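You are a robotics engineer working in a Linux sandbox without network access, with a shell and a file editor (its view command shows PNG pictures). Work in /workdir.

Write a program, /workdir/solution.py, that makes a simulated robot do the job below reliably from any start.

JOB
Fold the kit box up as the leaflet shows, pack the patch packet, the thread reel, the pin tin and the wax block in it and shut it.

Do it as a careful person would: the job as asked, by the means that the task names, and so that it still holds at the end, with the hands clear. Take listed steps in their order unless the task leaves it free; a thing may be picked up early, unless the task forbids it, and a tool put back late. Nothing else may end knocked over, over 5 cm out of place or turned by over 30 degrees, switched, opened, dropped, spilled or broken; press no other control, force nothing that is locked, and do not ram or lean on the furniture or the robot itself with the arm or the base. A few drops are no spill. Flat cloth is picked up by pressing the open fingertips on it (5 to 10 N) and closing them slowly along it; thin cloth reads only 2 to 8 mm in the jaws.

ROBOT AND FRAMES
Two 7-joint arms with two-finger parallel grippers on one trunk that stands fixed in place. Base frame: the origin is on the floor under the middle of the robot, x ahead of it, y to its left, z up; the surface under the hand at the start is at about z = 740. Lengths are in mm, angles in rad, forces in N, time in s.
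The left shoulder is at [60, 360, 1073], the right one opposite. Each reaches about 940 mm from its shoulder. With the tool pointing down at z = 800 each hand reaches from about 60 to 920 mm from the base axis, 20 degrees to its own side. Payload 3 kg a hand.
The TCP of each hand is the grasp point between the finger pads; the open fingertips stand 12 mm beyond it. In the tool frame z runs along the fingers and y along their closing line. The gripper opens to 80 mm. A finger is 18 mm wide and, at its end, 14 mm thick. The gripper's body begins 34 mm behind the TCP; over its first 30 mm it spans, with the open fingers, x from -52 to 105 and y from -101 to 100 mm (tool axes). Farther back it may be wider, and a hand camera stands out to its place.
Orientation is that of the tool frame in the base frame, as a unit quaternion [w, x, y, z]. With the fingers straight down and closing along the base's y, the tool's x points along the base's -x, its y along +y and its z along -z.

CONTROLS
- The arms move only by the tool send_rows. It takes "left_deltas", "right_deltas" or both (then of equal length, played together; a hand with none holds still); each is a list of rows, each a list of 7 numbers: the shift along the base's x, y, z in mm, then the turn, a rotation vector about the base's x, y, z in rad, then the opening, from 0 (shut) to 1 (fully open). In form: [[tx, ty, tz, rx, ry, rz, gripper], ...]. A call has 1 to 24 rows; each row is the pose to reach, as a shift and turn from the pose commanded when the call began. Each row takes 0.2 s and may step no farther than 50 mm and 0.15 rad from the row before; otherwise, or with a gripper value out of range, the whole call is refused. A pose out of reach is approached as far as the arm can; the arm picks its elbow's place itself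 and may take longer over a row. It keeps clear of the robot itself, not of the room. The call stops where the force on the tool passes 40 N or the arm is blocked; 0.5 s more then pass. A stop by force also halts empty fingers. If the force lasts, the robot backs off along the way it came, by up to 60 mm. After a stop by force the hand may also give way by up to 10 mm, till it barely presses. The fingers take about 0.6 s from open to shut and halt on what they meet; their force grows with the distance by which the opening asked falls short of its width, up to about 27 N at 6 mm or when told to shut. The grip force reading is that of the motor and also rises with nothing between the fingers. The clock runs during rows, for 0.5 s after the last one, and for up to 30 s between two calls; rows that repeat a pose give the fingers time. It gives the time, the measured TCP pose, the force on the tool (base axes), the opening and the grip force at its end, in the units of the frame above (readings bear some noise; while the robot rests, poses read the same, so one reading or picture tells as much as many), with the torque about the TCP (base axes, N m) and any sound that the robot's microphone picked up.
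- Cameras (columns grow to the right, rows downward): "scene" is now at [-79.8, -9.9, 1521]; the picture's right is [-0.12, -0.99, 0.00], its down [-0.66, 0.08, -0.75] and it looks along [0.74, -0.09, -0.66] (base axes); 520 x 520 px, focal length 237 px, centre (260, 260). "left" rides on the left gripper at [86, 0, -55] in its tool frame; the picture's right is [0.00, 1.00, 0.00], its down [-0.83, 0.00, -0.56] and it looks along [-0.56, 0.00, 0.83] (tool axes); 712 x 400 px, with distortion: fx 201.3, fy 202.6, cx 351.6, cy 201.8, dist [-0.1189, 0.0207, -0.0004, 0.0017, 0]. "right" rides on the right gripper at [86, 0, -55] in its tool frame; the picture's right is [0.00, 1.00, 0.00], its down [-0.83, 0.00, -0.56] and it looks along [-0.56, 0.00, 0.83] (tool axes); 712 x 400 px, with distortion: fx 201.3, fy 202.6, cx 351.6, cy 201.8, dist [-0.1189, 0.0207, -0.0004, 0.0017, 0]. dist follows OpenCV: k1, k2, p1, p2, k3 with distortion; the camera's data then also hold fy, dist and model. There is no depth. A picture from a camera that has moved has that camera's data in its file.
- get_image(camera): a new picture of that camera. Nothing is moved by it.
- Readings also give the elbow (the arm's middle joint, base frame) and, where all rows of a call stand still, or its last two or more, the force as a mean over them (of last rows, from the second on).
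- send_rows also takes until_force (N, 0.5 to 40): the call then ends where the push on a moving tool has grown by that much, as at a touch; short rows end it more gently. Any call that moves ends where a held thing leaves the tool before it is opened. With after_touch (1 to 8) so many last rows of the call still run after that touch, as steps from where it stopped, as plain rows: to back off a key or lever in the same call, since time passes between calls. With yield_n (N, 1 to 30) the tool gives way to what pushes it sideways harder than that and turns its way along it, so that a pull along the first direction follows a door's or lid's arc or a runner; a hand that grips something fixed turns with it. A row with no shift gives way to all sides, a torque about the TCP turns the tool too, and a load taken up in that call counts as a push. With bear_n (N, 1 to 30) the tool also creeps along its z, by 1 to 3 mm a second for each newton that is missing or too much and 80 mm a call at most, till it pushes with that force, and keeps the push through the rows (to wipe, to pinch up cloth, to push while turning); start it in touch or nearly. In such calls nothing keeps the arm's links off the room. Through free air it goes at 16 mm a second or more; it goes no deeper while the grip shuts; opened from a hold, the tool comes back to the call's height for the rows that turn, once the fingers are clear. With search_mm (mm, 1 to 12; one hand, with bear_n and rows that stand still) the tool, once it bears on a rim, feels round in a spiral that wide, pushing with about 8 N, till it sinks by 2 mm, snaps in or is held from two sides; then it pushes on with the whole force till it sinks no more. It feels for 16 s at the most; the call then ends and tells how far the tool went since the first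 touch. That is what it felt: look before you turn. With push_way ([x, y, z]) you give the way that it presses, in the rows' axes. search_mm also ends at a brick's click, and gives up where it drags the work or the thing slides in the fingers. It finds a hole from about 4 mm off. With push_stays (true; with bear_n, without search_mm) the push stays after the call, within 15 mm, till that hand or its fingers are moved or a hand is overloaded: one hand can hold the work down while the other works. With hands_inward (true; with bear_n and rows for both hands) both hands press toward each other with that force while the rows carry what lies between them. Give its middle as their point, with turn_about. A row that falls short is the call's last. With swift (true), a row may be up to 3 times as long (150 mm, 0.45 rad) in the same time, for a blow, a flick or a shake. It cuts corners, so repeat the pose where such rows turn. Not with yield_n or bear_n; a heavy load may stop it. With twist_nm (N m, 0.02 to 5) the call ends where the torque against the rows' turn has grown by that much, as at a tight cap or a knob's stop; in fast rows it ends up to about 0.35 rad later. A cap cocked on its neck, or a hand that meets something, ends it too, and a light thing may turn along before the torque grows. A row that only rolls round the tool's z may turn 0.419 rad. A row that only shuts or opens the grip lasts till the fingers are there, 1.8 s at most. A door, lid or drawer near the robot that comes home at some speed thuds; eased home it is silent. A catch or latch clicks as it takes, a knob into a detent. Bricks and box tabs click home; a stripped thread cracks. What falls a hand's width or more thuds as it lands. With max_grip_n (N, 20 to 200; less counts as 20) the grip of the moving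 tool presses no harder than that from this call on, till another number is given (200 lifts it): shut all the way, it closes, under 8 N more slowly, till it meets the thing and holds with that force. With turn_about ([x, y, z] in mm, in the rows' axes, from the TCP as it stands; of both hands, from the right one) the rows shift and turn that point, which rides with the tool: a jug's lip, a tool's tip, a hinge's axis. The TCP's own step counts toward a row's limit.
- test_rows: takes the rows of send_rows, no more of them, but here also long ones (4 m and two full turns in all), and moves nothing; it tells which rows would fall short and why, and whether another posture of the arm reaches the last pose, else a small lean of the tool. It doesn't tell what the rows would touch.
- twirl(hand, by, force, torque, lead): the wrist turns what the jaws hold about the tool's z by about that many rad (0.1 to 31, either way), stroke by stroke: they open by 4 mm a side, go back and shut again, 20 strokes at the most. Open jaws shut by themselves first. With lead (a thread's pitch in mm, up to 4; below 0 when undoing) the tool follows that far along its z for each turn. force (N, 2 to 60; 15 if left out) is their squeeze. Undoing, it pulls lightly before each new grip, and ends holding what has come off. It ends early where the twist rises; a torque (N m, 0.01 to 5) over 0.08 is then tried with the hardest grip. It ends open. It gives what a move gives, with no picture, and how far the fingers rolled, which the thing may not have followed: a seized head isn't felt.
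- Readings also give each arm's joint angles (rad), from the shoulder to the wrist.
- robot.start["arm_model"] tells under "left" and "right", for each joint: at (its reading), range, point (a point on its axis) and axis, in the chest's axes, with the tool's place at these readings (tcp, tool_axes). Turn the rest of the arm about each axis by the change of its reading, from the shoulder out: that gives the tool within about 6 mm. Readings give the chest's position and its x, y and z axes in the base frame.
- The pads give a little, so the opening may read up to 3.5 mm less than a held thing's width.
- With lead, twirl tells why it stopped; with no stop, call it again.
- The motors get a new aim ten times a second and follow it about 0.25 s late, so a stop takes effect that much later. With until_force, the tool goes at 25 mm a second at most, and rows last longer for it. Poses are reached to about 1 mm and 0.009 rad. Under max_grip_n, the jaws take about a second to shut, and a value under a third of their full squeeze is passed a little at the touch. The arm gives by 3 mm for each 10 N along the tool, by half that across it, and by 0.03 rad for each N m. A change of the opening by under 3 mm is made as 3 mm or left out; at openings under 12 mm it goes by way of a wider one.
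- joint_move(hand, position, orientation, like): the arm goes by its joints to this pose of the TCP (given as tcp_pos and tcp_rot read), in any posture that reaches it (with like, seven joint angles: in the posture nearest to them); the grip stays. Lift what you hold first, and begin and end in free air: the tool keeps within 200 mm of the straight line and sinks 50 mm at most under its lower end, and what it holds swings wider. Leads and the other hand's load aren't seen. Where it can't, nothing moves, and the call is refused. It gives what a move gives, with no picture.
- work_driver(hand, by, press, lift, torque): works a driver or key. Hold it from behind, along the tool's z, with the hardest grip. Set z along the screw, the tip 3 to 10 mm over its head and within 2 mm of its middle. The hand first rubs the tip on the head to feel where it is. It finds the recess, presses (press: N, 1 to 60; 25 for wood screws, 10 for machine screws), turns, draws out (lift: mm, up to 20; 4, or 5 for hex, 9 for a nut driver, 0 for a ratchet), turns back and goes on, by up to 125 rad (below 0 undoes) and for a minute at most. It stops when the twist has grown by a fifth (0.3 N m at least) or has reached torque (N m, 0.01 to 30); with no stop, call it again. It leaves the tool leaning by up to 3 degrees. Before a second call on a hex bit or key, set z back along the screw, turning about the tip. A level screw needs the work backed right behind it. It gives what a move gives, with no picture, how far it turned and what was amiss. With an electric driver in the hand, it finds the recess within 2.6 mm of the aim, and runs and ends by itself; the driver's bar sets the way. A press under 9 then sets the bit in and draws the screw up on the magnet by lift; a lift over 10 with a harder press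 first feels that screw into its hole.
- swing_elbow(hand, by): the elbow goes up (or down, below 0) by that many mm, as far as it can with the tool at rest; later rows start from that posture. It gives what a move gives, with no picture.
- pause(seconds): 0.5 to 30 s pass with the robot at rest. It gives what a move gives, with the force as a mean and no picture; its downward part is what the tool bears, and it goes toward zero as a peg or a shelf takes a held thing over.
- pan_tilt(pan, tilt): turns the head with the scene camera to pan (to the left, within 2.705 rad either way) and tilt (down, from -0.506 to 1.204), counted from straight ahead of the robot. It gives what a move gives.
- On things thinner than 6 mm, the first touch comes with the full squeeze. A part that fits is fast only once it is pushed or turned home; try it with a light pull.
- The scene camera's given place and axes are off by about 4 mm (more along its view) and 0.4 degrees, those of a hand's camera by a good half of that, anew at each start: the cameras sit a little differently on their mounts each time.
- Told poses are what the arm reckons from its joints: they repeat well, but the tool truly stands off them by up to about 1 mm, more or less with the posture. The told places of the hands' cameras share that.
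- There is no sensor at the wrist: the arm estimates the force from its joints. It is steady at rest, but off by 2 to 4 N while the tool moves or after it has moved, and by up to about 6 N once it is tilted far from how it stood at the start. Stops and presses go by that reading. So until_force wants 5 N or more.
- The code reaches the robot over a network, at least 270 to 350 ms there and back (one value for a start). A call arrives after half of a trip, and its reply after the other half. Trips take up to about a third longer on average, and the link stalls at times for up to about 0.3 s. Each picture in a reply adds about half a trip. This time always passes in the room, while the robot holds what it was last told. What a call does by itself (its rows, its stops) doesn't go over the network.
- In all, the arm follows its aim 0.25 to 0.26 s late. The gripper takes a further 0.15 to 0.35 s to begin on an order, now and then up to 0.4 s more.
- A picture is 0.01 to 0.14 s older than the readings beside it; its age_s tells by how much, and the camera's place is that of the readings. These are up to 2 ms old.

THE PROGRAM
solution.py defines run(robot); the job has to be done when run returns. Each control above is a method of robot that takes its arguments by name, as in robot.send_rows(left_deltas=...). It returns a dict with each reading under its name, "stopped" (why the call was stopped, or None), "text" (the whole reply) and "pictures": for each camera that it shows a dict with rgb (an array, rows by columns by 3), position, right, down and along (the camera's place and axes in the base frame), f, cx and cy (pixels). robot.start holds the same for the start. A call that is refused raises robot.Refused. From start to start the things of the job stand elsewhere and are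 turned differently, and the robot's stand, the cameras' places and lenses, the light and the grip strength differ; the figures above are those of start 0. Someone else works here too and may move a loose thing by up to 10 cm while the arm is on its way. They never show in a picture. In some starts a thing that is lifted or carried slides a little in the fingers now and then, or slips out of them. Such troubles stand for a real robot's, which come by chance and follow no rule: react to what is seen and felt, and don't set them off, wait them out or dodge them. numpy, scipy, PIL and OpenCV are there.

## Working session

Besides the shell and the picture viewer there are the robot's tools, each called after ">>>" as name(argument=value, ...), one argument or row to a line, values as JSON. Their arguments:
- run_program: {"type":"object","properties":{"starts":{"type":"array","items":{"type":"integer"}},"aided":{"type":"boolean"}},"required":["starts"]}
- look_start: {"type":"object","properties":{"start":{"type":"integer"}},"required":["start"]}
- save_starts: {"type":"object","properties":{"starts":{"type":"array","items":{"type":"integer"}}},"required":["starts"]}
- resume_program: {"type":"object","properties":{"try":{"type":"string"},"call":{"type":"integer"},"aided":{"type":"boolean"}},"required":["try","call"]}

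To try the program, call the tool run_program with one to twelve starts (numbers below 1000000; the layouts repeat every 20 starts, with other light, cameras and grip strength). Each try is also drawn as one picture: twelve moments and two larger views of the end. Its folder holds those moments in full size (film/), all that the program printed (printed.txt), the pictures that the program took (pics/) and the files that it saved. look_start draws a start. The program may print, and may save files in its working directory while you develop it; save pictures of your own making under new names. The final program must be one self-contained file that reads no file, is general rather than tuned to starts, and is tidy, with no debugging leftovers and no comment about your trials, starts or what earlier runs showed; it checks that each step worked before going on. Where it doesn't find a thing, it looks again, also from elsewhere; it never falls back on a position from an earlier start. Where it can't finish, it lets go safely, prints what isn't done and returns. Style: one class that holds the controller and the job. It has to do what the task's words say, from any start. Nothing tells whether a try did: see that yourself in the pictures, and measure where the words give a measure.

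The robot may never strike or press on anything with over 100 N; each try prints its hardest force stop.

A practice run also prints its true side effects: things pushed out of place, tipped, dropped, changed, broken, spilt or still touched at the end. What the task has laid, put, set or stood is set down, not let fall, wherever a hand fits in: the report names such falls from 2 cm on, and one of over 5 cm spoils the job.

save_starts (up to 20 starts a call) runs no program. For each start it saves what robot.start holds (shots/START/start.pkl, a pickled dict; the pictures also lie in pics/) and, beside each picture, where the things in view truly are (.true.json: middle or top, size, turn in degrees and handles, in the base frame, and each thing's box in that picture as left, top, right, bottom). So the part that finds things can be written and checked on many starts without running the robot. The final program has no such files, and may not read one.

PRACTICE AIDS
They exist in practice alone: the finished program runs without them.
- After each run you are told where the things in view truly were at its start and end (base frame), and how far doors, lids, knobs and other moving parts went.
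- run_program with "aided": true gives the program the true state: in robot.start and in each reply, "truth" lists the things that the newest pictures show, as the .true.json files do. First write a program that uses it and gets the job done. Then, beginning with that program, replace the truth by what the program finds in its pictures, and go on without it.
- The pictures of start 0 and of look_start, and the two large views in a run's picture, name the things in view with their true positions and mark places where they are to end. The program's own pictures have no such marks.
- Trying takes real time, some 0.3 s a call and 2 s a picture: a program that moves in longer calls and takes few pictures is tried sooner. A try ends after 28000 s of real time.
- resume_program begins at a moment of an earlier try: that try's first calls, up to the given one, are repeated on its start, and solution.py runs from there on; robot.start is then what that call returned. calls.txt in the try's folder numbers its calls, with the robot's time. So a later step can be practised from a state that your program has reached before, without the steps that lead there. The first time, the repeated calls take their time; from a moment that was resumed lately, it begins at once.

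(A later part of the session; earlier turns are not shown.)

>>> run_program(
  starts=[6,9,10,11,15,18,20,23,24,37],
  aided=true,
)

```text
start 6: the program ran to its end; ended at 1492 s after 697 calls; force stops 0; side effects: none; picture: runs/067_start6/film.png
truly, at the start (base frame, mm): kit box middle [559.0, -195.0, 741.0], turned -180.0 degrees; patch packet middle [662.0, 205.0, 750.0], turned 136.0 degrees; kit box inside top [559.0, -197.0, 743.0], turned -180.0 degrees; thread reel middle [769.0, 146.0, 754.0], turned 178.0 degrees; pin tin middle [583.0, 79.0, 749.0], turned 34.0 degrees; wax block middle [483.0, 57.0, 749.0], turned 143.0 degrees; kit box inner wall middle [558.0, -30.0, 741.0], turned to -0.0 degrees (shut 90.0, open 0.0); kit box back wall middle [559.0, -302.0, 741.0], turned to -0.0 degrees (shut 90.0, open 0.0); folded teal t-shirt middle [444.0, 436.0, 791.0], turned -90.0 degrees; kit box wall top middle [558.0, -59.0, 741.0], turned to -0.0 degrees (shut 90.0, open 0.0); kit box right side middle [447.0, -195.0, 741.0], turned to 0.0 degrees (shut 90.0, open 0.0); kit box right back ear middle [447.0, -302.0, 741.0], turned to 0.0 degrees (shut 90.0, open 0.0); folded teal t-shirt middle [446.0, 442.0, 771.0], turned -89.0 degrees; kit box left side middle [671.0, -195.0, 741.0], turned to 0.0 degrees (shut 90.0, open 0.0); kit box left back ear middle [671.0, -301.0, 741.0], turned to 0.0 degrees (shut 90.0, open 0.0); kit box right front ear middle [446.0, -88.0, 741.0], turned to -0.0 degrees (shut 90.0, open 0.0)
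truly, at the end (base frame, mm): folded teal t-shirt middle [444.0, 436.0, 791.0], turned -90.0 degrees; folded teal t-shirt middle [446.0, 442.0, 771.0], turned -89.0 degrees; folded teal t-shirt middle [434.0, 436.0, 750.0], turned -91.0 degrees; kit box wall top middle [478.0, 129.0, 793.0], turned to 88.4 degrees (shut 90.0, open 0.0); kit box front wall middle [478.0, 133.0, 767.0], turned to 89.4 degrees (shut 90.0, open 0.0); kit box inner wall middle [478.0, 125.0, 768.0], turned to 90.8 degrees (shut 90.0, open 0.0); cone dish middle [528.0, -708.0, 745.0], turned -90.0 degrees; kit box lid flap middle [478.0, 121.0, 769.0], turned to 86.4 degrees (shut 90.0, open 0.0); felt pad middle [618.0, -708.0, 746.0], turned -90.0 degrees; mast middle [718.0, -718.0, 851.0], turned -90.0 degrees; kit box lid middle [478.0, 44.0, 791.0], turned to 93.3 degrees (shut 90.0, open 0.0); cone dish middle [508.0, -793.0, 745.0], turned -90.0 degrees; kit box right side middle [391.0, 51.0, 767.0], turned to 89.6 degrees (shut 90.0, open 0.0); kit box right lid wing middle [397.0, 46.0, 771.0], turned to 93.7 degrees (shut 90.0, open 0.0)
truly, parts that move: kit box inner wall turns from 90 (shut) to 0 (open) degrees: -0 at the start, -0 to 110.1 on the way, 90.8 at the end; kit box back wall turns from 90 (shut) to 0 (open) degrees: -0 at the start, -2 to 90.5 on the way, 87.6 at the end; kit box wall top turns from 90 (shut) to 0 (open) degrees: -0 at the start, -0.1 to 97.7 on the way, 88.4 at the end; kit box right side turns from 90 (shut) to 0 (open) degrees: 0 at the start, 0 to 158.2 on the way, 89.6 at the end; kit box right back ear turns from 90 (shut) to 0 (open) degrees: 0 at the start, -70 to 172 on the way, 90 at the end; kit box left side turns from 90 (shut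) to 0 (open) degrees: 0 at the start, 0 to 157.7 on the way, 89.6 at the end; kit box left back ear turns from 90 (shut) to 0 (open) degrees: 0 at the start, -68.3 to 172 on the way, 90.1 at the end; kit box right front ear turns from 90 (shut) to 0 (open) degrees: -0 at the start, -70 to 163.4 on the way, 89.6 at the end

start 9: the program ran to its end; ended at 1500 s after 737 calls; force stops 0; side effects: none; picture: runs/067_start9/film.png
truly, at the start (base frame, mm): kit box middle [620.0, -66.0, 741.0], turned -175.0 degrees; patch packet middle [753.0, 273.0, 750.0], turned 155.0 degrees; kit box inside top [620.0, -68.0, 743.0], turned -175.0 degrees; thread reel middle [530.0, 175.0, 754.0], turned -63.0 degrees; pin tin middle [560.0, 326.0, 749.0], turned 4.0 degrees; wax block middle [673.0, 410.0, 749.0], turned -42.0 degrees; kit box right side middle [508.0, -76.0, 741.0], turned to 0.0 degrees (shut 90.0, open 0.0); kit box right front ear middle [499.0, 31.0, 741.0], turned to -0.0 degrees (shut 90.0, open 0.0); kit box right back ear middle [518.0, -182.0, 741.0], turned to 0.0 degrees (shut 90.0, open 0.0); kit box inner wall middle [606.0, 98.0, 741.0], turned to -0.0 degrees (shut 90.0, open 0.0); kit box front wall middle [611.0, 41.0, 741.0], turned to -0.0 degrees (shut 90.0, open 0.0); kit box wall top middle [608.0, 69.0, 741.0], turned to -0.0 degrees (shut 90.0, open 0.0); kit box back wall middle [629.0, -173.0, 741.0], turned to -0.0 degrees (shut 90.0, open 0.0); folded teal t-shirt middle [494.0, 636.0, 791.0], turned -90.0 degrees; kit box right lid wing middle [537.0, -287.0, 741.0], turned to 0.0 degrees (shut 90.0, open 0.0); folded teal t-shirt middle [496.0, 642.0, 771.0], turned -89.0 degrees
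truly, at the end (base frame, mm): folded teal t-shirt middle [494.0, 636.0, 791.0], turned -90.0 degrees; cone dish middle [578.0, -508.0, 745.0], turned -90.0 degrees; folded teal t-shirt middle [496.0, 642.0, 771.0], turned -89.0 degrees; cone dish middle [558.0, -593.0, 745.0], turned -90.0 degrees; folded teal t-shirt middle [484.0, 636.0, 750.0], turned -91.0 degrees; felt pad middle [668.0, -508.0, 746.0], turned -90.0 degrees; felt pad middle [653.0, -588.0, 746.0], turned -90.0 degrees; mast middle [768.0, -518.0, 851.0], turned -90.0 degrees; kit box wall top middle [471.0, 128.0, 793.0], turned to 89.1 degrees (shut 90.0, open 0.0); cone dish middle [558.0, -678.0, 745.0], turned -90.0 degrees; kit box front wall middle [470.0, 131.0, 767.0], turned to 89.4 degrees (shut 90.0, open 0.0); mast middle [768.0, -568.0, 851.0], turned -90.0 degrees; kit box inner wall middle [471.0, 124.0, 767.0], turned to 90.1 degrees (shut 90.0, open 0.0); kit box lid flap middle [471.0, 120.0, 771.0], turned to 87.0 degrees (shut 90.0, open 0.0); felt pad middle [658.0, -668.0, 746.0], turned -90.0 degrees; cone spindle middle [768.0, -618.0, 805.0], turned -90.0 degrees
truly, parts that move: kit box right side turns from 90 (shut) to 0 (open) degrees: 0 at the start, 0 to 157.9 on the way, 89.5 at the end; kit box right front ear turns from 90 (shut) to 0 (open) degrees: -0 at the start, -69.2 to 162 on the way, 89.6 at the end; kit box right back ear turns from 90 (shut) to 0 (open) degrees: 0 at the start, -69.1 to 172 on the way, 89.8 at the end; kit box inner wall turns from 90 (shut) to 0 (open) degrees: -0 at the start, -0 to 109.3 on the way, 90.1 at the end; kit box front wall turns from 90 (shut) to 0 (open) degrees: -0 at the start, -0 to 90.5 on the way, 89.4 at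 the end; kit box wall top turns from 90 (shut) to 0 (open) degrees: -0 at the start, -0.1 to 98.1 on the way, 89.1 at the end; kit box back wall turns from 90 (shut) to 0 (open) degrees: -0 at the start, -2 to 90.5 on the way, 87.6 at the end; kit box right lid wing turns from 90 (shut) to 0 (open) degrees: 0 at the start, 0 to 169.3 on the way, 93.1 at the end

start 10: the program ran to its end; ended at 1642 s after 800 calls; force stops 0; side effects: none; picture: runs/067_start10/film.png
truly, at the start (base frame, mm): kit box middle [600.0, -53.0, 741.0], turned 161.0 degrees; patch packet middle [672.0, 293.0, 750.0], turned 21.0 degrees; kit box inside top [599.0, -55.0, 743.0], turned 161.0 degrees; thread reel middle [442.0, 164.0, 754.0], turned -60.0 degrees; pin tin middle [540.0, 354.0, 749.0], turned -16.0 degrees; wax block middle [595.0, 202.0, 749.0], turned -26.0 degrees; kit box left back ear middle [671.0, -191.0, 741.0], turned to 0.0 degrees (shut 90.0, open 0.0); kit box back wall middle [565.0, -155.0, 741.0], turned to -0.0 degrees (shut 90.0, open 0.0); kit box left lid wing middle [627.0, -287.0, 741.0], turned to 0.0 degrees (shut 90.0, open 0.0); kit box left side middle [706.0, -90.0, 741.0], turned to 0.0 degrees (shut 90.0, open 0.0); kit box lid middle [532.0, -251.0, 741.0], turned to 0.0 degrees (shut 90.0, open 0.0); kit box right front ear middle [529.0, 85.0, 741.0], turned to -0.0 degrees (shut 90.0, open 0.0); kit box right back ear middle [459.0, -118.0, 741.0], turned to 0.0 degrees (shut 90.0, open 0.0); box leaflet middle [894.0, -45.0, 873.0], turned -88.0 degrees; kit box right lid wing middle [435.0, -221.0, 741.0], turned to 0.0 degrees (shut 90.0, open 0.0); kit box left front ear middle [741.0, 12.0, 741.0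], turned to -0.0 degrees (shut 90.0, open 0.0)
truly, at the end (base frame, mm): folded teal t-shirt middle [444.0, 586.0, 791.0], turned -90.0 degrees; folded teal t-shirt middle [446.0, 592.0, 771.0], turned -89.0 degrees; folded teal t-shirt middle [434.0, 586.0, 750.0], turned -91.0 degrees; cone dish middle [528.0, -558.0, 745.0], turned -90.0 degrees; felt pad middle [618.0, -558.0, 746.0], turned -90.0 degrees; cone dish middle [508.0, -643.0, 745.0], turned -90.0 degrees; mast middle [718.0, -568.0, 851.0], turned -90.0 degrees; felt pad middle [603.0, -638.0, 746.0], turned -90.0 degrees; mast middle [718.0, -618.0, 851.0], turned -90.0 degrees; kit box wall top middle [470.0, 128.0, 793.0], turned to 88.4 degrees (shut 90.0, open 0.0); kit box front wall middle [470.0, 131.0, 767.0], turned to 89.4 degrees (shut 90.0, open 0.0); kit box inner wall middle [470.0, 124.0, 768.0], turned to 90.7 degrees (shut 90.0, open 0.0); cone dish middle [508.0, -728.0, 745.0], turned -90.0 degrees; felt pad middle [608.0, -718.0, 746.0], turned -90.0 degrees; rod block middle [718.0, -668.0, 758.0], turned -90.0 degrees; kit box lid middle [473.0, 43.0, 791.0], turned to 93.2 degrees (shut 90.0, open 0.0)
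truly, parts that move: kit box left back ear turns from 90 (shut) to 0 (open) degrees: 0 at the start, -61.9 to 172 on the way, 90 at the end; kit box back wall turns from 90 (shut) to 0 (open) degrees: -0 at the start, -2 to 90.5 on the way, 87.6 at the end; kit box left lid wing turns from 90 (shut) to 0 (open) degrees: 0 at the start, 0 to 169.6 on the way, 90.3 at the end; kit box left side turns from 90 (shut) to 0 (open) degrees: 0 at the start, 0 to 155.7 on the way, 89.6 at the end; kit box lid turns from 90 (shut) to 0 (open) degrees: 0 at the start, -4.1 to 93.2 on the way, 93.2 at the end; kit box right front ear turns from 90 (shut) to 0 (open) degrees: -0 at the start, -68.1 to 162.6 on the way, 89.6 at the end; kit box right back ear turns from 90 (shut) to 0 (open) degrees: 0 at the start, -68 to 172 on the way, 89.9 at the end; kit box right lid wing turns from 90 (shut) to 0 (open) degrees: 0 at the start, 0 to 167.6 on the way, 92.3 at the end

start 11: the program ran to its end; ended at 1405 s after 660 calls; force stops 0; side effects: none; picture: runs/067_start11/film.png
truly, at the start (base frame, mm): kit box middle [587.0, -146.0, 741.0], turned -157.0 degrees; patch packet middle [818.0, 261.0, 750.0], turned -39.0 degrees; kit box inside top [587.0, -148.0, 743.0], turned -157.0 degrees; thread reel middle [658.0, 316.0, 754.0], turned -10.0 degrees; pin tin middle [732.0, 123.0, 749.0], turned 31.0 degrees; wax block middle [702.0, 197.0, 749.0], turned -52.0 degrees; kit box back wall middle [630.0, -244.0, 741.0], turned to -0.0 degrees (shut 90.0, open 0.0); kit box left back ear middle [732.0, -199.0, 741.0], turned to 0.0 degrees (shut 90.0, open 0.0); kit box left side middle [690.0, -101.0, 741.0], turned to 0.0 degrees (shut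 90.0, open 0.0); kit box lid middle [670.0, -338.0, 741.0], turned to 0.0 degrees (shut 90.0, open 0.0); kit box left lid wing middle [765.0, -300.0, 741.0], turned to 0.0 degrees (shut 90.0, open 0.0); kit box right back ear middle [527.0, -289.0, 741.0], turned to 0.0 degrees (shut 90.0, open 0.0); kit box right side middle [484.0, -191.0, 741.0], turned to 0.0 degrees (shut 90.0, open 0.0); kit box front wall middle [544.0, -48.0, 741.0], turned to -0.0 degrees (shut 90.0, open 0.0); kit box left front ear middle [647.0, -3.0, 741.0], turned to -0.0 degrees (shut 90.0, open 0.0); kit box right lid wing middle [578.0, -381.0, 741.0], turned to 0.0 degrees (shut 90.0, open 0.0)
truly, at the end (base frame, mm): folded teal t-shirt middle [494.0, 586.0, 791.0], turned -90.0 degrees; folded teal t-shirt middle [496.0, 592.0, 771.0], turned -89.0 degrees; folded teal t-shirt middle [484.0, 586.0, 750.0], turned -91.0 degrees; cone dish middle [578.0, -558.0, 745.0], turned -90.0 degrees; cone dish middle [558.0, -643.0, 745.0], turned -90.0 degrees; felt pad middle [668.0, -558.0, 746.0], turned -90.0 degrees; kit box wall top middle [477.0, 115.0, 793.0], turned to 88.5 degrees (shut 90.0, open 0.0); mast middle [768.0, -568.0, 851.0], turned -90.0 degrees; felt pad middle [653.0, -638.0, 746.0], turned -90.0 degrees; kit box front wall middle [476.0, 118.0, 767.0], turned to 89.4 degrees (shut 90.0, open 0.0); kit box inner wall middle [477.0, 111.0, 768.0], turned to 90.7 degrees (shut 90.0, open 0.0); mast middle [768.0, -618.0, 851.0], turned -90.0 degrees; cone dish middle [558.0, -728.0, 745.0], turned -90.0 degrees; felt pad middle [658.0, -718.0, 746.0], turned -90.0 degrees; kit box back wall middle [483.0, -46.0, 767.0], turned to 87.6 degrees (shut 90.0, open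 0.0); kit box lid middle [480.0, 29.0, 791.0], turned to 93.3 degrees (shut 90.0, open 0.0)
truly, parts that move: kit box back wall turns from 90 (shut) to 0 (open) degrees: -0 at the start, -1.9 to 90.5 on the way, 87.6 at the end; kit box left back ear turns from 90 (shut) to 0 (open) degrees: 0 at the start, -65.6 to 172 on the way, 90 at the end; kit box left side turns from 90 (shut) to 0 (open) degrees: 0 at the start, 0 to 156.8 on the way, 89.6 at the end; kit box lid turns from 90 (shut) to 0 (open) degrees: 0 at the start, -3.9 to 93.3 on the way, 93.3 at the end; kit box left lid wing turns from 90 (shut) to 0 (open) degrees: 0 at the start, 0 to 169.3 on the way, 90.1 at the end; kit box right back ear turns from 90 (shut) to 0 (open) degrees: 0 at the start, -69.2 to 172 on the way, 89.9 at the end; kit box right side turns from 90 (shut) to 0 (open) degrees: 0 at the start, 0 to 157.9 on the way, 89.6 at the end; kit box front wall turns from 90 (shut) to 0 (open) degrees: -0 at the start, -0.6 to 90.5 on the way, 89.4 at the end

start 15: the program ran to its end; ended at 1525 s after 705 calls; force stops 0; side effects: none; picture: runs/067_start15/film.png
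truly, at the start (base frame, mm): kit box middle [553.0, -28.0, 741.0], turned -156.0 degrees; patch packet middle [810.0, 256.0, 750.0], turned 88.0 degrees; kit box inside top [554.0, -30.0, 743.0], turned -156.0 degrees; thread reel middle [479.0, 226.0, 754.0], turned 116.0 degrees; pin tin middle [660.0, 358.0, 749.0], turned 83.0 degrees; wax block middle [676.0, 179.0, 749.0], turned 19.0 degrees; kit box right side middle [451.0, -74.0, 741.0], turned to 0.0 degrees (shut 90.0, open 0.0); folded teal t-shirt middle [444.0, 586.0, 791.0], turned -90.0 degrees; kit box right back ear middle [495.0, -172.0, 741.0], turned to 0.0 degrees (shut 90.0, open 0.0); kit box right front ear middle [407.0, 24.0, 741.0], turned to -0.0 degrees (shut 90.0, open 0.0); kit box back wall middle [597.0, -126.0, 741.0], turned to -0.0 degrees (shut 90.0, open 0.0); kit box front wall middle [509.0, 69.0, 741.0], turned to -0.0 degrees (shut 90.0, open 0.0); folded teal t-shirt middle [446.0, 592.0, 771.0], turned -89.0 degrees; kit box wall top middle [497.0, 96.0, 741.0], turned to -0.0 degrees (shut 90.0, open 0.0); folded teal t-shirt middle [434.0, 586.0, 750.0], turned -91.0 degrees; kit box inner wall middle [486.0, 122.0, 741.0], turned to -0.0 degrees (shut 90.0, open 0.0)
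truly, at the end (base frame, mm): folded teal t-shirt middle [444.0, 586.0, 791.0], turned -90.0 degrees; folded teal t-shirt middle [446.0, 592.0, 771.0], turned -89.0 degrees; folded teal t-shirt middle [434.0, 586.0, 750.0], turned -91.0 degrees; cone dish middle [528.0, -558.0, 745.0], turned -90.0 degrees; felt pad middle [618.0, -558.0, 746.0], turned -90.0 degrees; cone dish middle [508.0, -643.0, 745.0], turned -90.0 degrees; mast middle [718.0, -568.0, 851.0], turned -90.0 degrees; felt pad middle [603.0, -638.0, 746.0], turned -90.0 degrees; mast middle [718.0, -618.0, 851.0], turned -90.0 degrees; kit box wall top middle [467.0, 128.0, 793.0], turned to 88.2 degrees (shut 90.0, open 0.0); kit box front wall middle [467.0, 131.0, 767.0], turned to 89.4 degrees (shut 90.0, open 0.0); kit box inner wall middle [467.0, 124.0, 768.0], turned to 91.0 degrees (shut 90.0, open 0.0); kit box lid flap middle [467.0, 120.0, 771.0], turned to 87.0 degrees (shut 90.0, open 0.0); cone dish middle [508.0, -728.0, 745.0], turned -90.0 degrees; felt pad middle [608.0, -718.0, 746.0], turned -90.0 degrees; rod block middle [718.0, -668.0, 758.0], turned -90.0 degrees
truly, parts that move: kit box right side turns from 90 (shut) to 0 (open) degrees: 0 at the start, 0 to 158.3 on the way, 89.6 at the end; kit box right back ear turns from 90 (shut) to 0 (open) degrees: 0 at the start, -70.3 to 172 on the way, 89.7 at the end; kit box right front ear turns from 90 (shut) to 0 (open) degrees: -0 at the start, -70.3 to 163.7 on the way, 89.6 at the end; kit box back wall turns from 90 (shut) to 0 (open) degrees: -0 at the start, -2 to 90.5 on the way, 87.6 at the end; kit box front wall turns from 90 (shut) to 0 (open) degrees: -0 at the start, -0.5 to 90.6 on the way, 89.4 at the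 end; kit box wall top turns from 90 (shut) to 0 (open) degrees: -0 at the start, -0.1 to 98.3 on the way, 88.2 at the end; kit box inner wall turns from 90 (shut) to 0 (open) degrees: -0 at the start, -0 to 109.4 on the way, 91 at the end; kit box right lid wing turns from 90 (shut) to 0 (open) degrees: 0 at the start, 0 to 169.7 on the way, 93 at the end

start 18: the program ran to its end; ended at 1513 s after 731 calls; force stops 1, the hardest at 40 N; side effects: none; picture: runs/067_start18/film.png
truly, at the start (base frame, mm): kit box middle [564.0, -88.0, 741.0], turned 155.0 degrees; patch packet middle [692.0, 237.0, 750.0], turned -77.0 degrees; kit box inside top [563.0, -89.0, 743.0], turned 155.0 degrees; thread reel middle [412.0, 159.0, 754.0], turned -73.0 degrees; pin tin middle [814.0, 211.0, 749.0], turned -23.0 degrees; wax block middle [604.0, 294.0, 749.0], turned 95.0 degrees; kit box back wall middle [519.0, -185.0, 741.0], turned to -0.0 degrees (shut 90.0, open 0.0); kit box right side middle [462.0, -41.0, 741.0], turned to 0.0 degrees (shut 90.0, open 0.0); kit box right back ear middle [418.0, -138.0, 741.0], turned to 0.0 degrees (shut 90.0, open 0.0); kit box left side middle [666.0, -135.0, 741.0], turned to 0.0 degrees (shut 90.0, open 0.0); kit box front wall middle [609.0, 10.0, 741.0], turned to -0.0 degrees (shut 90.0, open 0.0); kit box left back ear middle [621.0, -232.0, 741.0], turned to 0.0 degrees (shut 90.0, open 0.0); kit box right front ear middle [508.0, 57.0, 741.0], turned to -0.0 degrees (shut 90.0, open 0.0); kit box lid middle [476.0, -278.0, 741.0], turned to 0.0 degrees (shut 90.0, open 0.0); kit box right lid wing middle [382.0, -238.0, 741.0], turned to 0.0 degrees (shut 90.0, open 0.0); kit box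 wall top middle [621.0, 36.0, 741.0], turned to -0.0 degrees (shut 90.0, open 0.0)
truly, at the end (base frame, mm): folded teal t-shirt middle [444.0, 586.0, 791.0], turned -90.0 degrees; folded teal t-shirt middle [446.0, 592.0, 771.0], turned -89.0 degrees; folded teal t-shirt middle [434.0, 586.0, 750.0], turned -91.0 degrees; cone dish middle [528.0, -558.0, 745.0], turned -90.0 degrees; felt pad middle [618.0, -558.0, 746.0], turned -90.0 degrees; cone dish middle [508.0, -643.0, 745.0], turned -90.0 degrees; mast middle [718.0, -568.0, 851.0], turned -90.0 degrees; felt pad middle [603.0, -638.0, 746.0], turned -90.0 degrees; mast middle [718.0, -618.0, 851.0], turned -90.0 degrees; kit box wall top middle [475.0, 131.0, 793.0], turned to 86.7 degrees (shut 90.0, open 0.0); kit box front wall middle [475.0, 134.0, 767.0], turned to 89.4 degrees (shut 90.0, open 0.0); kit box inner wall middle [476.0, 127.0, 768.0], turned to 92.5 degrees (shut 90.0, open 0.0); cone dish middle [508.0, -728.0, 745.0], turned -90.0 degrees; felt pad middle [608.0, -718.0, 746.0], turned -90.0 degrees; rod block middle [718.0, -668.0, 758.0], turned -90.0 degrees; kit box lid middle [478.0, 45.0, 792.0], turned to 92.9 degrees (shut 90.0, open 0.0)
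truly, parts that move: kit box back wall turns from 90 (shut) to 0 (open) degrees: -0 at the start, -1.9 to 90.5 on the way, 87.6 at the end; kit box right side turns from 90 (shut) to 0 (open) degrees: 0 at the start, 0 to 157.3 on the way, 89.5 at the end; kit box right back ear turns from 90 (shut) to 0 (open) degrees: 0 at the start, -67 to 172 on the way, 89.4 at the end; kit box left side turns from 90 (shut) to 0 (open) degrees: 0 at the start, 0 to 156 on the way, 89.6 at the end; kit box front wall turns from 90 (shut) to 0 (open) degrees: -0 at the start, -0.1 to 90.5 on the way, 89.4 at the end; kit box left back ear turns from 90 (shut) to 0 (open) degrees: 0 at the start, -63.1 to 172 on the way, 89.7 at the end; kit box right front ear turns from 90 (shut) to 0 (open) degrees: -0 at the start, -67 to 163 on the way, 89.6 at the end; kit box lid turns from 90 (shut) to 0 (open) degrees: 0 at the start, -3.9 to 92.9 on the way, 92.9 at the end

start 20: the program ran to its end; ended at 1390 s after 693 calls; force stops 0; side effects: none; picture: runs/067_start20/film.png
truly, at the start (base frame, mm): kit box middle [634.0, -253.0, 741.0], turned 178.0 degrees; patch packet middle [681.0, 34.0, 750.0], turned -129.0 degrees; kit box inside top [634.0, -255.0, 743.0], turned 178.0 degrees; thread reel middle [564.0, 45.0, 754.0], turned -8.0 degrees; pin tin middle [501.0, 124.0, 749.0], turned -60.0 degrees; wax block middle [400.0, 19.0, 749.0], turned -99.0 degrees; kit box right back ear middle [518.0, -356.0, 741.0], turned to 0.0 degrees (shut 90.0, open 0.0); kit box right lid wing middle [524.0, -462.0, 741.0], turned to 0.0 degrees (shut 90.0, open 0.0); kit box back wall middle [629.0, -361.0, 741.0], turned to -0.0 degrees (shut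 90.0, open 0.0); kit box lid middle [625.0, -462.0, 741.0], turned to 0.0 degrees (shut 90.0, open 0.0); kit box right side middle [522.0, -249.0, 741.0], turned to 0.0 degrees (shut 90.0, open 0.0); kit box lid flap middle [622.0, -560.0, 741.0], turned to 0.0 degrees (shut 90.0, open 0.0); kit box left lid wing middle [727.0, -470.0, 741.0], turned to 0.0 degrees (shut 90.0, open 0.0); kit box left back ear middle [741.0, -364.0, 741.0], turned to 0.0 degrees (shut 90.0, open 0.0); kit box right front ear middle [526.0, -141.0, 741.0], turned to -0.0 degrees (shut 90.0, open 0.0); kit box left side middle [746.0, -258.0, 741.0], turned to 0.0 degrees (shut 90.0, open 0.0)
truly, at the end (base frame, mm): folded teal t-shirt middle [444.0, 436.0, 791.0], turned -90.0 degrees; folded teal t-shirt middle [446.0, 442.0, 771.0], turned -89.0 degrees; folded teal t-shirt middle [434.0, 436.0, 750.0], turned -91.0 degrees; kit box wall top middle [473.0, 127.0, 793.0], turned to 88.5 degrees (shut 90.0, open 0.0); kit box front wall middle [473.0, 131.0, 767.0], turned to 89.4 degrees (shut 90.0, open 0.0); kit box inner wall middle [473.0, 124.0, 768.0], turned to 90.7 degrees (shut 90.0, open 0.0); cone dish middle [528.0, -708.0, 745.0], turned -90.0 degrees; felt pad middle [618.0, -708.0, 746.0], turned -90.0 degrees; mast middle [718.0, -718.0, 851.0], turned -90.0 degrees; kit box lid middle [475.0, 42.0, 792.0], turned to 93.1 degrees (shut 90.0, open 0.0); cone dish middle [508.0, -793.0, 745.0], turned -90.0 degrees; kit box right side middle [388.0, 47.0, 767.0], turned to 89.5 degrees (shut 90.0, open 0.0); kit box right lid wing middle [394.0, 43.0, 772.0], turned to 93.4 degrees (shut 90.0, open 0.0)
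truly, parts that move: kit box right back ear turns from 90 (shut) to 0 (open) degrees: 0 at the start, -69.5 to 172 on the way, 89.4 at the end; kit box right lid wing turns from 90 (shut) to 0 (open) degrees: 0 at the start, 0 to 170.1 on the way, 93.4 at the end; kit box back wall turns from 90 (shut) to 0 (open) degrees: -0 at the start, -1.9 to 90.5 on the way, 87.6 at the end; kit box lid turns from 90 (shut) to 0 (open) degrees: 0 at the start, -3.9 to 93.1 on the way, 93.1 at the end; kit box right side turns from 90 (shut) to 0 (open) degrees: 0 at the start, 0 to 158 on the way, 89.5 at the end; kit box lid flap turns from 90 (shut) to 0 (open) degrees: 0 at the start, 0 to 136 on the way, 86.6 at the end; kit box left lid wing turns from 90 (shut) to 0 (open) degrees: 0 at the start, 0 to 168.8 on the way, 90.1 at the end; kit box left back ear turns from 90 (shut) to 0 (open) degrees: 0 at the start, -61.4 to 172 on the way, 89.4 at the end

start 23: the program ran to its end; ended at 1355 s after 650 calls; force stops 0; side effects: none; picture: runs/067_start23/film.png
truly, at the start (base frame, mm): kit box middle [643.0, -188.0, 741.0], turned 155.0 degrees; patch packet middle [726.0, 141.0, 750.0], turned -122.0 degrees; kit box inside top [643.0, -190.0, 743.0], turned 155.0 degrees; thread reel middle [441.0, 36.0, 754.0], turned 9.0 degrees; pin tin middle [842.0, 64.0, 749.0], turned 102.0 degrees; wax block middle [631.0, 133.0, 749.0], turned -120.0 degrees; kit box back wall middle [599.0, -286.0, 741.0], turned to -0.0 degrees (shut 90.0, open 0.0); kit box right back ear middle [497.0, -239.0, 741.0], turned to 0.0 degrees (shut 90.0, open 0.0); kit box lid middle [556.0, -378.0, 741.0], turned to 0.0 degrees (shut 90.0, open 0.0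); kit box right side middle [541.0, -142.0, 741.0], turned to 0.0 degrees (shut 90.0, open 0.0); kit box left back ear middle [701.0, -332.0, 741.0], turned to 0.0 degrees (shut 90.0, open 0.0); kit box right lid wing middle [463.0, -339.0, 741.0], turned to 0.0 degrees (shut 90.0, open 0.0); folded teal t-shirt middle [494.0, 486.0, 791.0], turned -90.0 degrees; kit box left side middle [745.0, -235.0, 741.0], turned to 0.0 degrees (shut 90.0, open 0.0); kit box left lid wing middle [648.0, -424.0, 741.0], turned to 0.0 degrees (shut 90.0, open 0.0); folded teal t-shirt middle [496.0, 492.0, 771.0], turned -89.0 degrees
truly, at the end (base frame, mm): folded teal t-shirt middle [494.0, 486.0, 791.0], turned -90.0 degrees; folded teal t-shirt middle [496.0, 492.0, 771.0], turned -89.0 degrees; folded teal t-shirt middle [484.0, 486.0, 750.0], turned -91.0 degrees; cone dish middle [578.0, -658.0, 745.0], turned -90.0 degrees; kit box wall top middle [472.0, 128.0, 793.0], turned to 89.3 degrees (shut 90.0, open 0.0); kit box front wall middle [472.0, 131.0, 767.0], turned to 89.4 degrees (shut 90.0, open 0.0); kit box inner wall middle [472.0, 124.0, 767.0], turned to 89.9 degrees (shut 90.0, open 0.0); kit box lid flap middle [472.0, 119.0, 770.0], turned to 86.8 degrees (shut 90.0, open 0.0); felt pad middle [668.0, -658.0, 746.0], turned -90.0 degrees; cone dish middle [558.0, -743.0, 745.0], turned -90.0 degrees; kit box lid middle [475.0, 42.0, 792.0], turned to 92.9 degrees (shut 90.0, open 0.0); felt pad middle [653.0, -738.0, 746.0], turned -90.0 degrees; kit box right side middle [388.0, 47.0, 767.0], turned to 89.6 degrees (shut 90.0, open 0.0); kit box right lid wing middle [393.0, 43.0, 772.0], turned to 92.6 degrees (shut 90.0, open 0.0)
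truly, parts that move: kit box back wall turns from 90 (shut) to 0 (open) degrees: -0 at the start, -2 to 90.5 on the way, 87.6 at the end; kit box right back ear turns from 90 (shut) to 0 (open) degrees: 0 at the start, -69.1 to 172 on the way, 89.6 at the end; kit box lid turns from 90 (shut) to 0 (open) degrees: 0 at the start, -4.1 to 92.9 on the way, 92.9 at the end; kit box right side turns from 90 (shut) to 0 (open) degrees: 0 at the start, 0 to 157.9 on the way, 89.6 at the end; kit box left back ear turns from 90 (shut) to 0 (open) degrees: 0 at the start, -68.3 to 172 on the way, 89.8 at the end; kit box right lid wing turns from 90 (shut) to 0 (open) degrees: 0 at the start, 0 to 169.3 on the way, 92.6 at the end; kit box left side turns from 90 (shut) to 0 (open) degrees: 0 at the start, 0 to 157.7 on the way, 89.6 at the end; kit box left lid wing turns from 90 (shut) to 0 (open) degrees: 0 at the start, 0 to 170.8 on the way, 90.3 at the end

start 24: the program ran to its end; ended at 1400 s after 654 calls; force stops 0; side effects: none; picture: runs/067_start24/film.png
truly, at the start (base frame, mm): kit box middle [578.0, -199.0, 741.0], turned -168.0 degrees; patch packet middle [548.0, 143.0, 750.0], turned 126.0 degrees; kit box inside top [578.0, -200.0, 743.0], turned -168.0 degrees; thread reel middle [423.0, 37.0, 754.0], turned -85.0 degrees; pin tin middle [803.0, 70.0, 749.0], turned 112.0 degrees; wax block middle [667.0, 85.0, 749.0], turned 106.0 degrees; kit box back wall middle [601.0, -304.0, 741.0], turned to -0.0 degrees (shut 90.0, open 0.0); kit box left back ear middle [710.0, -279.0, 741.0], turned to 0.0 degrees (shut 90.0, open 0.0); kit box left side middle [687.0, -175.0, 741.0], turned to 0.0 degrees (shut 90.0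, open 0.0); kit box lid middle [623.0, -403.0, 741.0], turned to 0.0 degrees (shut 90.0, open 0.0); kit box left lid wing middle [723.0, -385.0, 741.0], turned to 0.0 degrees (shut 90.0, open 0.0); kit box right back ear middle [491.0, -327.0, 741.0], turned to 0.0 degrees (shut 90.0, open 0.0); box leaflet middle [884.0, -192.0, 873.0], turned -90.0 degrees; kit box right side middle [468.0, -223.0, 741.0], turned to 0.0 degrees (shut 90.0, open 0.0); kit box right lid wing middle [524.0, -428.0, 741.0], turned to 0.0 degrees (shut 90.0, open 0.0); kit box front wall middle [555.0, -94.0, 741.0], turned to -0.0 degrees (shut 90.0, open 0.0)
truly, at the end (base frame, mm): folded teal t-shirt middle [444.0, 486.0, 791.0], turned -90.0 degrees; folded teal t-shirt middle [446.0, 492.0, 771.0], turned -89.0 degrees; folded teal t-shirt middle [434.0, 486.0, 750.0], turned -91.0 degrees; cone dish middle [528.0, -658.0, 745.0], turned -90.0 degrees; kit box wall top middle [475.0, 127.0, 793.0], turned to 88.7 degrees (shut 90.0, open 0.0); felt pad middle [618.0, -658.0, 746.0], turned -90.0 degrees; kit box front wall middle [475.0, 130.0, 767.0], turned to 89.4 degrees (shut 90.0, open 0.0); kit box right front ear middle [417.0, 126.0, 767.0], turned to 89.6 degrees (shut 90.0, open 0.0); kit box inner wall middle [475.0, 123.0, 768.0], turned to 90.5 degrees (shut 90.0, open 0.0); kit box lid flap middle [475.0, 119.0, 765.0], turned to 87.3 degrees (shut 90.0, open 0.0); cone dish middle [508.0, -743.0, 745.0], turned -90.0 degrees; mast middle [718.0, -718.0, 851.0], turned -90.0 degrees; felt pad middle [603.0, -738.0, 746.0], turned -90.0 degrees; kit box lid middle [476.0, 43.0, 789.0], turned to 92.8 degrees (shut 90.0, open 0.0); kit box right side middle [389.0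, 47.0, 767.0], turned to 89.5 degrees (shut 90.0, open 0.0); kit box right lid wing middle [395.0, 44.0, 769.0], turned to 93.5 degrees (shut 90.0, open 0.0)
truly, parts that move: kit box back wall turns from 90 (shut) to 0 (open) degrees: -0 at the start, -2.1 to 90.5 on the way, 89.6 at the end; kit box left back ear turns from 90 (shut) to 0 (open) degrees: 0 at the start, -63.5 to 172 on the way, 90.7 at the end; kit box left side turns from 90 (shut) to 0 (open) degrees: 0 at the start, 0 to 156.2 on the way, 89.6 at the end; kit box lid turns from 90 (shut) to 0 (open) degrees: 0 at the start, -4.2 to 92.8 on the way, 92.8 at the end; kit box left lid wing turns from 90 (shut) to 0 (open) degrees: 0 at the start, 0 to 169.2 on the way, 90.4 at the end; kit box right back ear turns from 90 (shut) to 0 (open) degrees: 0 at the start, -69.8 to 172 on the way, 89.6 at the end; kit box right side turns from 90 (shut) to 0 (open) degrees: 0 at the start, 0 to 158.1 on the way, 89.5 at the end; kit box right lid wing turns from 90 (shut) to 0 (open) degrees: 0 at the start, 0 to 169.7 on the way, 93.5 at the end

start 37: the program ran to its end; ended at 1311 s after 610 calls; force stops 0; side effects: none; picture: runs/067_start37/film.png
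truly, at the start (base frame, mm): kit box middle [606.0, -115.0, 741.0], turned 161.0 degrees; patch packet middle [770.0, 181.0, 750.0], turned -88.0 degrees; kit box inside top [605.0, -117.0, 743.0], turned 161.0 degrees; thread reel middle [635.0, 187.0, 754.0], turned -86.0 degrees; pin tin middle [842.0, -86.0, 749.0], turned 161.0 degrees; wax block middle [687.0, 106.0, 749.0], turned 50.0 degrees; folded teal t-shirt middle [544.0, 436.0, 791.0], turned -90.0 degrees; folded teal t-shirt middle [546.0, 442.0, 771.0], turned -89.0 degrees; folded teal t-shirt middle [534.0, 436.0, 750.0], turned -91.0 degrees; kit box right back ear middle [465.0, -178.0, 741.0], turned to 0.0 degrees (shut 90.0, open 0.0); kit box right side middle [500.0, -78.0, 741.0], turned to 0.0 degrees (shut 90.0, open 0.0); kit box back wall middle [570.0, -216.0, 741.0], turned to -0.0 degrees (shut 90.0, open 0.0); kit box right lid wing middle [439.0, -282.0, 741.0], turned to 0.0 degrees (shut 90.0, open 0.0); kit box lid middle [536.0, -312.0, 741.0], turned to 0.0 degrees (shut 90.0, open 0.0); kit box inner wall middle [661.0, 40.0, 741.0], turned to -0.0 degrees (shut 90.0, open 0.0); kit box right front ear middle [536.0, 24.0, 741.0], turned to -0.0 degrees (shut 90.0, open 0.0)
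truly, at the end (base frame, mm): folded teal t-shirt middle [544.0, 436.0, 791.0], turned -90.0 degrees; folded teal t-shirt middle [546.0, 442.0, 771.0], turned -89.0 degrees; folded teal t-shirt middle [534.0, 436.0, 750.0], turned -91.0 degrees; kit box wall top middle [473.0, 125.0, 793.0], turned to 89.7 degrees (shut 90.0, open 0.0); kit box front wall middle [473.0, 128.0, 767.0], turned to 89.4 degrees (shut 90.0, open 0.0); kit box inner wall middle [473.0, 121.0, 767.0], turned to 89.5 degrees (shut 90.0, open 0.0); cone dish middle [628.0, -708.0, 745.0], turned -90.0 degrees; kit box lid middle [476.0, 40.0, 792.0], turned to 92.8 degrees (shut 90.0, open 0.0); kit box right lid wing middle [395.0, 40.0, 772.0], turned to 93.1 degrees (shut 90.0, open 0.0); kit box right side middle [389.0, 44.0, 767.0], turned to 89.5 degrees (shut 90.0, open 0.0)
truly, parts that move: kit box right back ear turns from 90 (shut) to 0 (open) degrees: 0 at the start, -69.4 to 172 on the way, 89.5 at the end; kit box right side turns from 90 (shut) to 0 (open) degrees: 0 at the start, 0 to 158 on the way, 89.5 at the end; kit box back wall turns from 90 (shut) to 0 (open) degrees: -0 at the start, -1.9 to 90.5 on the way, 87.6 at the end; kit box right lid wing turns from 90 (shut) to 0 (open) degrees: 0 at the start, 0 to 169.3 on the way, 93.1 at the end; kit box lid turns from 90 (shut) to 0 (open) degrees: 0 at the start, -4 to 92.8 on the way, 92.8 at the end; kit box inner wall turns from 90 (shut) to 0 (open) degrees: -0 at the start, -0 to 109.2 on the way, 89.5 at the end; kit box right front ear turns from 90 (shut) to 0 (open) degrees: -0 at the start, -69.5 to 163.6 on the way, 89.6 at the end; kit box left back ear turns from 90 (shut) to 0 (open) degrees: 0 at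 the start, -66.6 to 172 on the way, 89.8 at the end
```

```bash
cd /workdir; for d in runs/067_*; do echo "$(basename $d): $(grep -E '^!!|Error|limit|blocked' $d/log.txt | cut -c1-110 | tr '\n' ';' | cut -c1-900)"; done
```

```text
067_start10: !! pack thread reel: the pin tin does not lie still;!! pack thread reel: the pin tin does not lie still;
067_start11: !! tip_over pin tin 79: no way;!! tip_over pin tin 79: no way;
067_start15: !! fold_ear left -1: the left front ear stands at 77 degrees;
067_start18: !! fold_side right: stopped in row 13 (right hand): the force on the tool passed its limit at 40 N (the readin;!! pack pin tin: stopped in row 3 (left hand): the held thing left the tool; the commanded pose is now the mea;!! pack pin tin: stopped in row 3 (left hand): the held thing left the tool; the commanded pose is now the mea;
067_start20: !! clear_table : stopped in row 15 (left hand): the held thing left the tool; the commanded pose is now the me;
067_start23: !! pack pin tin: stopped in row 10 (left hand): the held thing left the tool; the commanded pose is now the me;
067_start24: 
067_start37: 
067_start6: !! tip_over wax block 85: no way;!! tip_over wax block 85: no way;
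067_start9: !! pack patch packet: the patch packet has slid in the fingers;
```

```bash
cd /workdir && for d in runs/067_*; do echo "$(basename $d): $(grep -E '^pat\[' $d/log.txt | tail -1 | cut -c1-200)"; done; ./G 067_start10 | sed -n '/^#19/,/^#22/p' | cut -c1-1100;  ./G 067_start18 | sed -n '/^#30/,/^#22/p' | cut -c1-700; ./G 067_start9 | sed -n '/^#18/,/^#3/p' | cut -c1-600
```

```text
067_start10: pat[-32.9 4.1 13 ] y90 t0 thr[33 55.9 23 ] y-90 t90 pin[32.3 6.9 21 ] y90 t88 wax[33.4 -47.2 12 ] y1 t180
067_start11: pat[-31.9 3.1 13 ] y90 t0 thr[33 56.9 17 ] y-33 t180 pin[33.2 5.8 12 ] y-90 t0 wax[34.8 -35.2 23 ] y127 t42
067_start15: pat[-31.9 3.1 13 ] y-90 t0 thr[34 56.8 23 ] y-91 t90 pin[34.3 7.8 21 ] y-90 t88 wax[33.4 -45.2 12 ] y0 t180
067_start18: pat[-33.9 4.6 13 ] y90 t0 thr[33 56.4 17 ] y131 t0 pin[34.1 5.4 21 ] y-90 t88 wax[33.2 -44.6 12 ] y-120 t0
067_start20: pat[-31.9 4.6 13 ] y90 t0 thr[34 55.4 17 ] y-169 t0 pin[34.1 5.4 12 ] y-90 t0 wax[34.2 -44.6 12 ] y59 t0
067_start23: pat[-32.8 5.1 13 ] y89 t0 thr[34 55.8 17 ] y-180 t0 pin[34.3 6.8 12 ] y-90 t0 wax[33.5 -43.2 12 ] y61 t0
067_start24: pat[-32.9 3.6 13 ] y-90 t0 thr[32.1 61.4 17 ] y75 t0 pin[32.2 11.4 12 ] y-90 t0 wax[31.3 -40.6 12 ] y-1 t0
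067_start37: pat[-32.9 3.2 13 ] y89 t0 thr[34 55.8 17 ] y111 t0 pin[33.2 5.8 12 ] y90 t0 wax[32.5 -44.2 12 ] y179 t0
067_start6: pat[-33 4 13] y-90 t0 thr[34 56 23] y-91 t90 pin[35 7 21] y-90 t88 wax[34 -43 12] y-60 t0
067_start9: pat[-31.9 4.1 13 ] y-90 t0 thr[34 56.8 17 ] y-164 t180 pin[33.3 6.8 12 ] y90 t180 wax[33.5 -43.2 12 ] y120 t0
#19 t=1241 pack thread reel ; p97 thread reel [504.9 349.8 172.6] [-184.1 190.8 -18.4] LIE2/90 ; p97 pin tin [519.2 352.9 162.9] [-2.8 -10.1 -1.1] LIE0/88 ; p98 pin tin [519.2 352.9 162.9] [-2.8 -10.1 -1.1] LIE0/88 NOT SEEN ; p100 pin tin [519 353.1 162.7] [-3 -9.9 -1.3] LIE0/88 ; p102 pin tin [519 353.1 162.7] [-3 -9.9 -1.3] LIE0/88 NOT SEEN ; p104 pin tin [519.6 353.1 163.3] [-2.4 -9.9 -0.7] LIE0/88 ; p106 pin tin [519.6 353.1 163.3] [-2.4 -9.9 -0.7] LIE0/88 NOT SEEN ; p108 pin tin [519.9 352.7 163.2] [-2.1 -10.3 -0.8] LIE0/88 ; p110 pin tin [519.9 352.7 163.2] [-2.1 -10.3 -0.8] LIE0/88 NOT SEEN ; p112 pin tin [519.5 352.9 163.2] [-2.5 -10.1 -0.8] LIE0/88
!! pack thread reel: the pin tin does not lie still ; p116 thread reel [505 349.5 171.6] [-184 190.5 -19.4] LIE2/90 ; p116 pin tin [520 352.7 163.9] [-2 -10.3 -0.1] LIE0/88 ; p117 pin tin [520 352.7 163.9] [-2 -10.3 -0.1] LIE0/88 NOT SEEN ; p119 pin tin [518.9 353.3 162.6] [-3.1 -9.7 -1.4] LIE0/88 ; p121 pin tin [518.9 353.3 162.6] [-3.1 -9.7 -1.4] LIE0/88 NOT SEEN ; p123 pin tin [519.9 353 163.2] [-2.1 -10 -0.8] LIE0/88 ; p125 pin tin [519.9 353 163.2] [-2.1 -10 -0.8] LIE0/88 NOT SEEN ; p127 pin tin [518.9 353.3 162.6] [-3.1 -9.7 -1.4] LIE0/88 ; p129 pin tin [518.9 353.3 162.6] [-3.1 -9.7 -1.4] LIE0/88 NOT SEEN ; p131 pin tin [519.8 352.7 163.2] [-2.2 -10.3 -0.8] LIE0/88
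!! pack thread reel: the pin tin does not lie still ; p135 thread reel None None LIE2/90 NOT SEEN ; p135 pin tin [520.8 363.8 165.8] [-1.2 0.8 1.8] LIE2/88 ; p136 thread reel [688.6 158.7 1.7] [-0.4 -0.3 -9.3] LIE2/90 ; p137 thread reel [689.1 158.9 10.5] [0.1 -0.1 -0.5] LIE2/90 ; p139 seat 0.5 0.89 [-0.2 -0.3 -5.8] 90 ; p140 seat 2.4 0.67 [-1.1 0.3 -5.2] 90 ; p141 seat 0.7 0.84 [-1.4 -0.1 -5.1] 90 ; p142 thread reel [440.9 -11.1 84.2] [-1.1 -0.1 -6.8] LIE2/90 ; pat[-32.9 4.1 13 ] y90 t0 thr[32.9 54.9 23 ] y-91 t90
#20 t=1449 pack pin tin ; p145 pin tin [521.4 363.6 165.2] [-0.6 0.6 1.2] LIE2/88 ; p146 pin tin [520.7 364.6 164.4] [-1.3 1.6 0.4] LIE2/88 ; p148 seat -4.4 0.63 [-1.7 -0.8 -4.9] 90 ; p149 seat -3.5 0.41 [-1.6 0.2 -5.2] 90 ; p150 seat -4.6 0.86 [-2.2 -0.4 -5.9] 90 ; p151 pin tin [440.6 37.9 86.5] [-0.4 0.9 -5.5] LIE2/88 ; pat[-32.9 4.1 13 ] y90 t0 thr[33 55.9 23 ] y-90 t90 pin[32.3 6.9 21 ] y90 t88
#21 t=1499 pack wax block ; p157 seat 1.2 1.00 [1.3 -0.3 4.9] 180 ; p158 seat 1.4 1.00 [1 -0.1 4.5] 180 ; p159 seat 1.6 0.95 [1.6 -0.5 4.8] 180 ; pat[-32.9 4.1 13 ] y90 t0 thr[33 55.9 23 ] y-90 t90 pin[32.3 6.9 21 ] y90 t88 wax[33.4 -47.2 12 ] y1 t180
#22 t=1544 shut ; p162 patch packet [503.7 40.2 92 ] [-2.3 -5.8 -0 ] NOT SEEN ; p162 thread reel [440.9 -11.1 84.2] [-1.1 -4.1 -9.8] LIE2/90 NOT SEEN ; p162 pin tin [440.6 37.9 86.5] [-0.4 -4.1 -4.5] LIE2/88 NOT SEEN ; p162 wax block [437.8 91.9 18.1] [-0.2 -3.1 15.1] LIE0/180 NOT SEEN ; p163 L 90/93.2 ; p163 L 90/93.2 ; [473 50 -178] L93 WT88 LF87 IW91 FW89 LLW90 LFE90 LS90 RFE90 RLW92
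#30 t=1087 pack thread reel ; p86 seat 0.0 0.86 [-1.3 0.2 -0.4] 0 ; p87 seat 0.7 0.91 [-0.9 0.2 0 ] 0 ; p88 seat 0.7 1.00 [-0.7 0.8 -0.9] 0 ; pat[-33.9 4.6 13 ] y90 t0 thr[28.6 -22.5 17 ] y79 t0
#19 t=1134 pack thread reel ; p95 seat 1.8 1.00 [-0.3 0 8.1] 0 ; p96 seat 2.3 1.00 [-0.8 0.7 8.4] 0 ; p97 seat 2.1 1.00 [-0.6 0.9 8 ] 0 ; pat[-33.9 4.6 13 ] y90 t0 thr[33 56.4 17 ] y131 t0
#20 t=1189 pack pin tin ; p104 seat -1.6 0.87 [-1.1 0.7 4.5] 0 ; 1218.6 stow:1028<pack:1067 stopped in row 3 (left hand): the held thing left the tool;
!! pack pin tin: stopped in row 3 (left hand): the held thing left the tool ; p110 seat -1.6 1.00 [-0.7 0.3 4 ] 0 ; 1259.7 stow:1028<pack:1067 stopped in row 3 (left hand): the held thing left the tool;
!! pack pin tin: stopped in row 3 (left hand): the held thing left the tool ; p113 pin tin [460.3 245 26.9] [1.3 -1 0.9] LIE2/88 ; p114 pin tin [458.8 244.3 26 ] [-0.2 -1.7 0 ] LIE2/88 ; p116 seat -2.5 0.70 [-0.4 0.3 -3.9] 90 ; p117 seat -1.5 0.75 [0.1 0.6 -4.1] 90 ; p118 seat -2.2 0.68 [-0.4 -0.2 -4.1] 90 ; p119 pin tin [444.2 71.6 269.5] [-2.8 -0.4 -1.5] LIE2/88 ; pat[-33.9 4.6 13 ] y90 t0 thr[33 56.4 17 ] y131 t0 pin[29.6 -24.5 21 ] y-90 t88
#20 t=1322 pack pin tin ; p122 pin tin [445.4 72 272.9] [-1.6 0 1.9] LIE2/88 ; p123 pin tin [444.9 72.1 270.9] [-2.1 0.1 -0.1] LIE2/88 ; p125 seat -1.3 0.36 [-0 0.3 3.6] 90 ; p126 seat -1.5 0.84 [-0.1 0.4 3.5] 90 ; p127 seat -2.8 0.64 [-0.5 0.4 3.6] 90 ; p128 pin tin [439.9 57.7 268.7] [-3.1 14.7 -2.3] LIE2/88 ; pat[-33.9 4.6 13 ] y90 t0 thr[33 56.4 17 ] y131 t0 pin[34.1 4.4 21 ] y-90 t88
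#21 t=1373 pack wax block ; p134 seat 1.0 1.00 [-0.3 0.1 5.3] 0 ; p135 seat 1.3 1.00 [-0.5 1.4 4.9] 0 ; p136 seat 1.4 0.95 [-1 0.3 4.8] 0 ; pat[-33.9 4.6 13 ] y90 t0 thr[33 56.4 17 ] y131 t0 pin[34.1 5.4 21 ] y-90 t88 wax[33.2 -44.6 12 ] y-120 t0
#22 t=1418 shut ; p139 patch packet [506.2 42.3 91.7] [-4.8 -5.7 0.7] NOT SEEN ; p139 thread reel [444.3 -8.8 11.7] [-1.7 -4.8 -0.3] NOT SEEN ; p139 pin tin [439.9 57.7 268.7] [-3.1 11.7 -2.3] LIE2/88 NOT SEEN ; p139 wax block [442.6 92.8 7.3] [-1.4 -3.2 6.3] NOT SEEN ; p140 L 90/92.9 ; p140 L 90/92.9 ; [478 52 -178] L93 WT87 LF87 IW92 FW89 LLW90 LFE90 LS90 RFE90 RLW93
#18 t=1023 pack patch packet ; p79 seat -0.1 0.72 [1.1 -0 4.1] 0 ; p80 seat -0.9 0.20 [-3.3 0.3 19.1] 0
!! pack patch packet: the patch packet has slid in the fingers ; 1065.6 let_go:1429<<module>:52 stopped in row 16 (left hand): the force on the tool changed ; p86 seat -1.7 0.68 [-1 0.5 3.9] 0 ; p87 seat -1.3 0.41 [-0.7 0.2 3.4] 0 ; p88 seat -3.9 0.38 [-0.2 0.1 3.2] 0 ; pat[-31.9 4.1 13 ] y-90 t0
#30 t=1117 tip_over pin tin 79 ; 1151.8 tip_over:27<tip_twice:32 stopped in row 18 (left hand): the force on the tool changed ; [473 48 -178] LFE90 WT89 FW89 IW90 LF72 RFE90 LS89
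```

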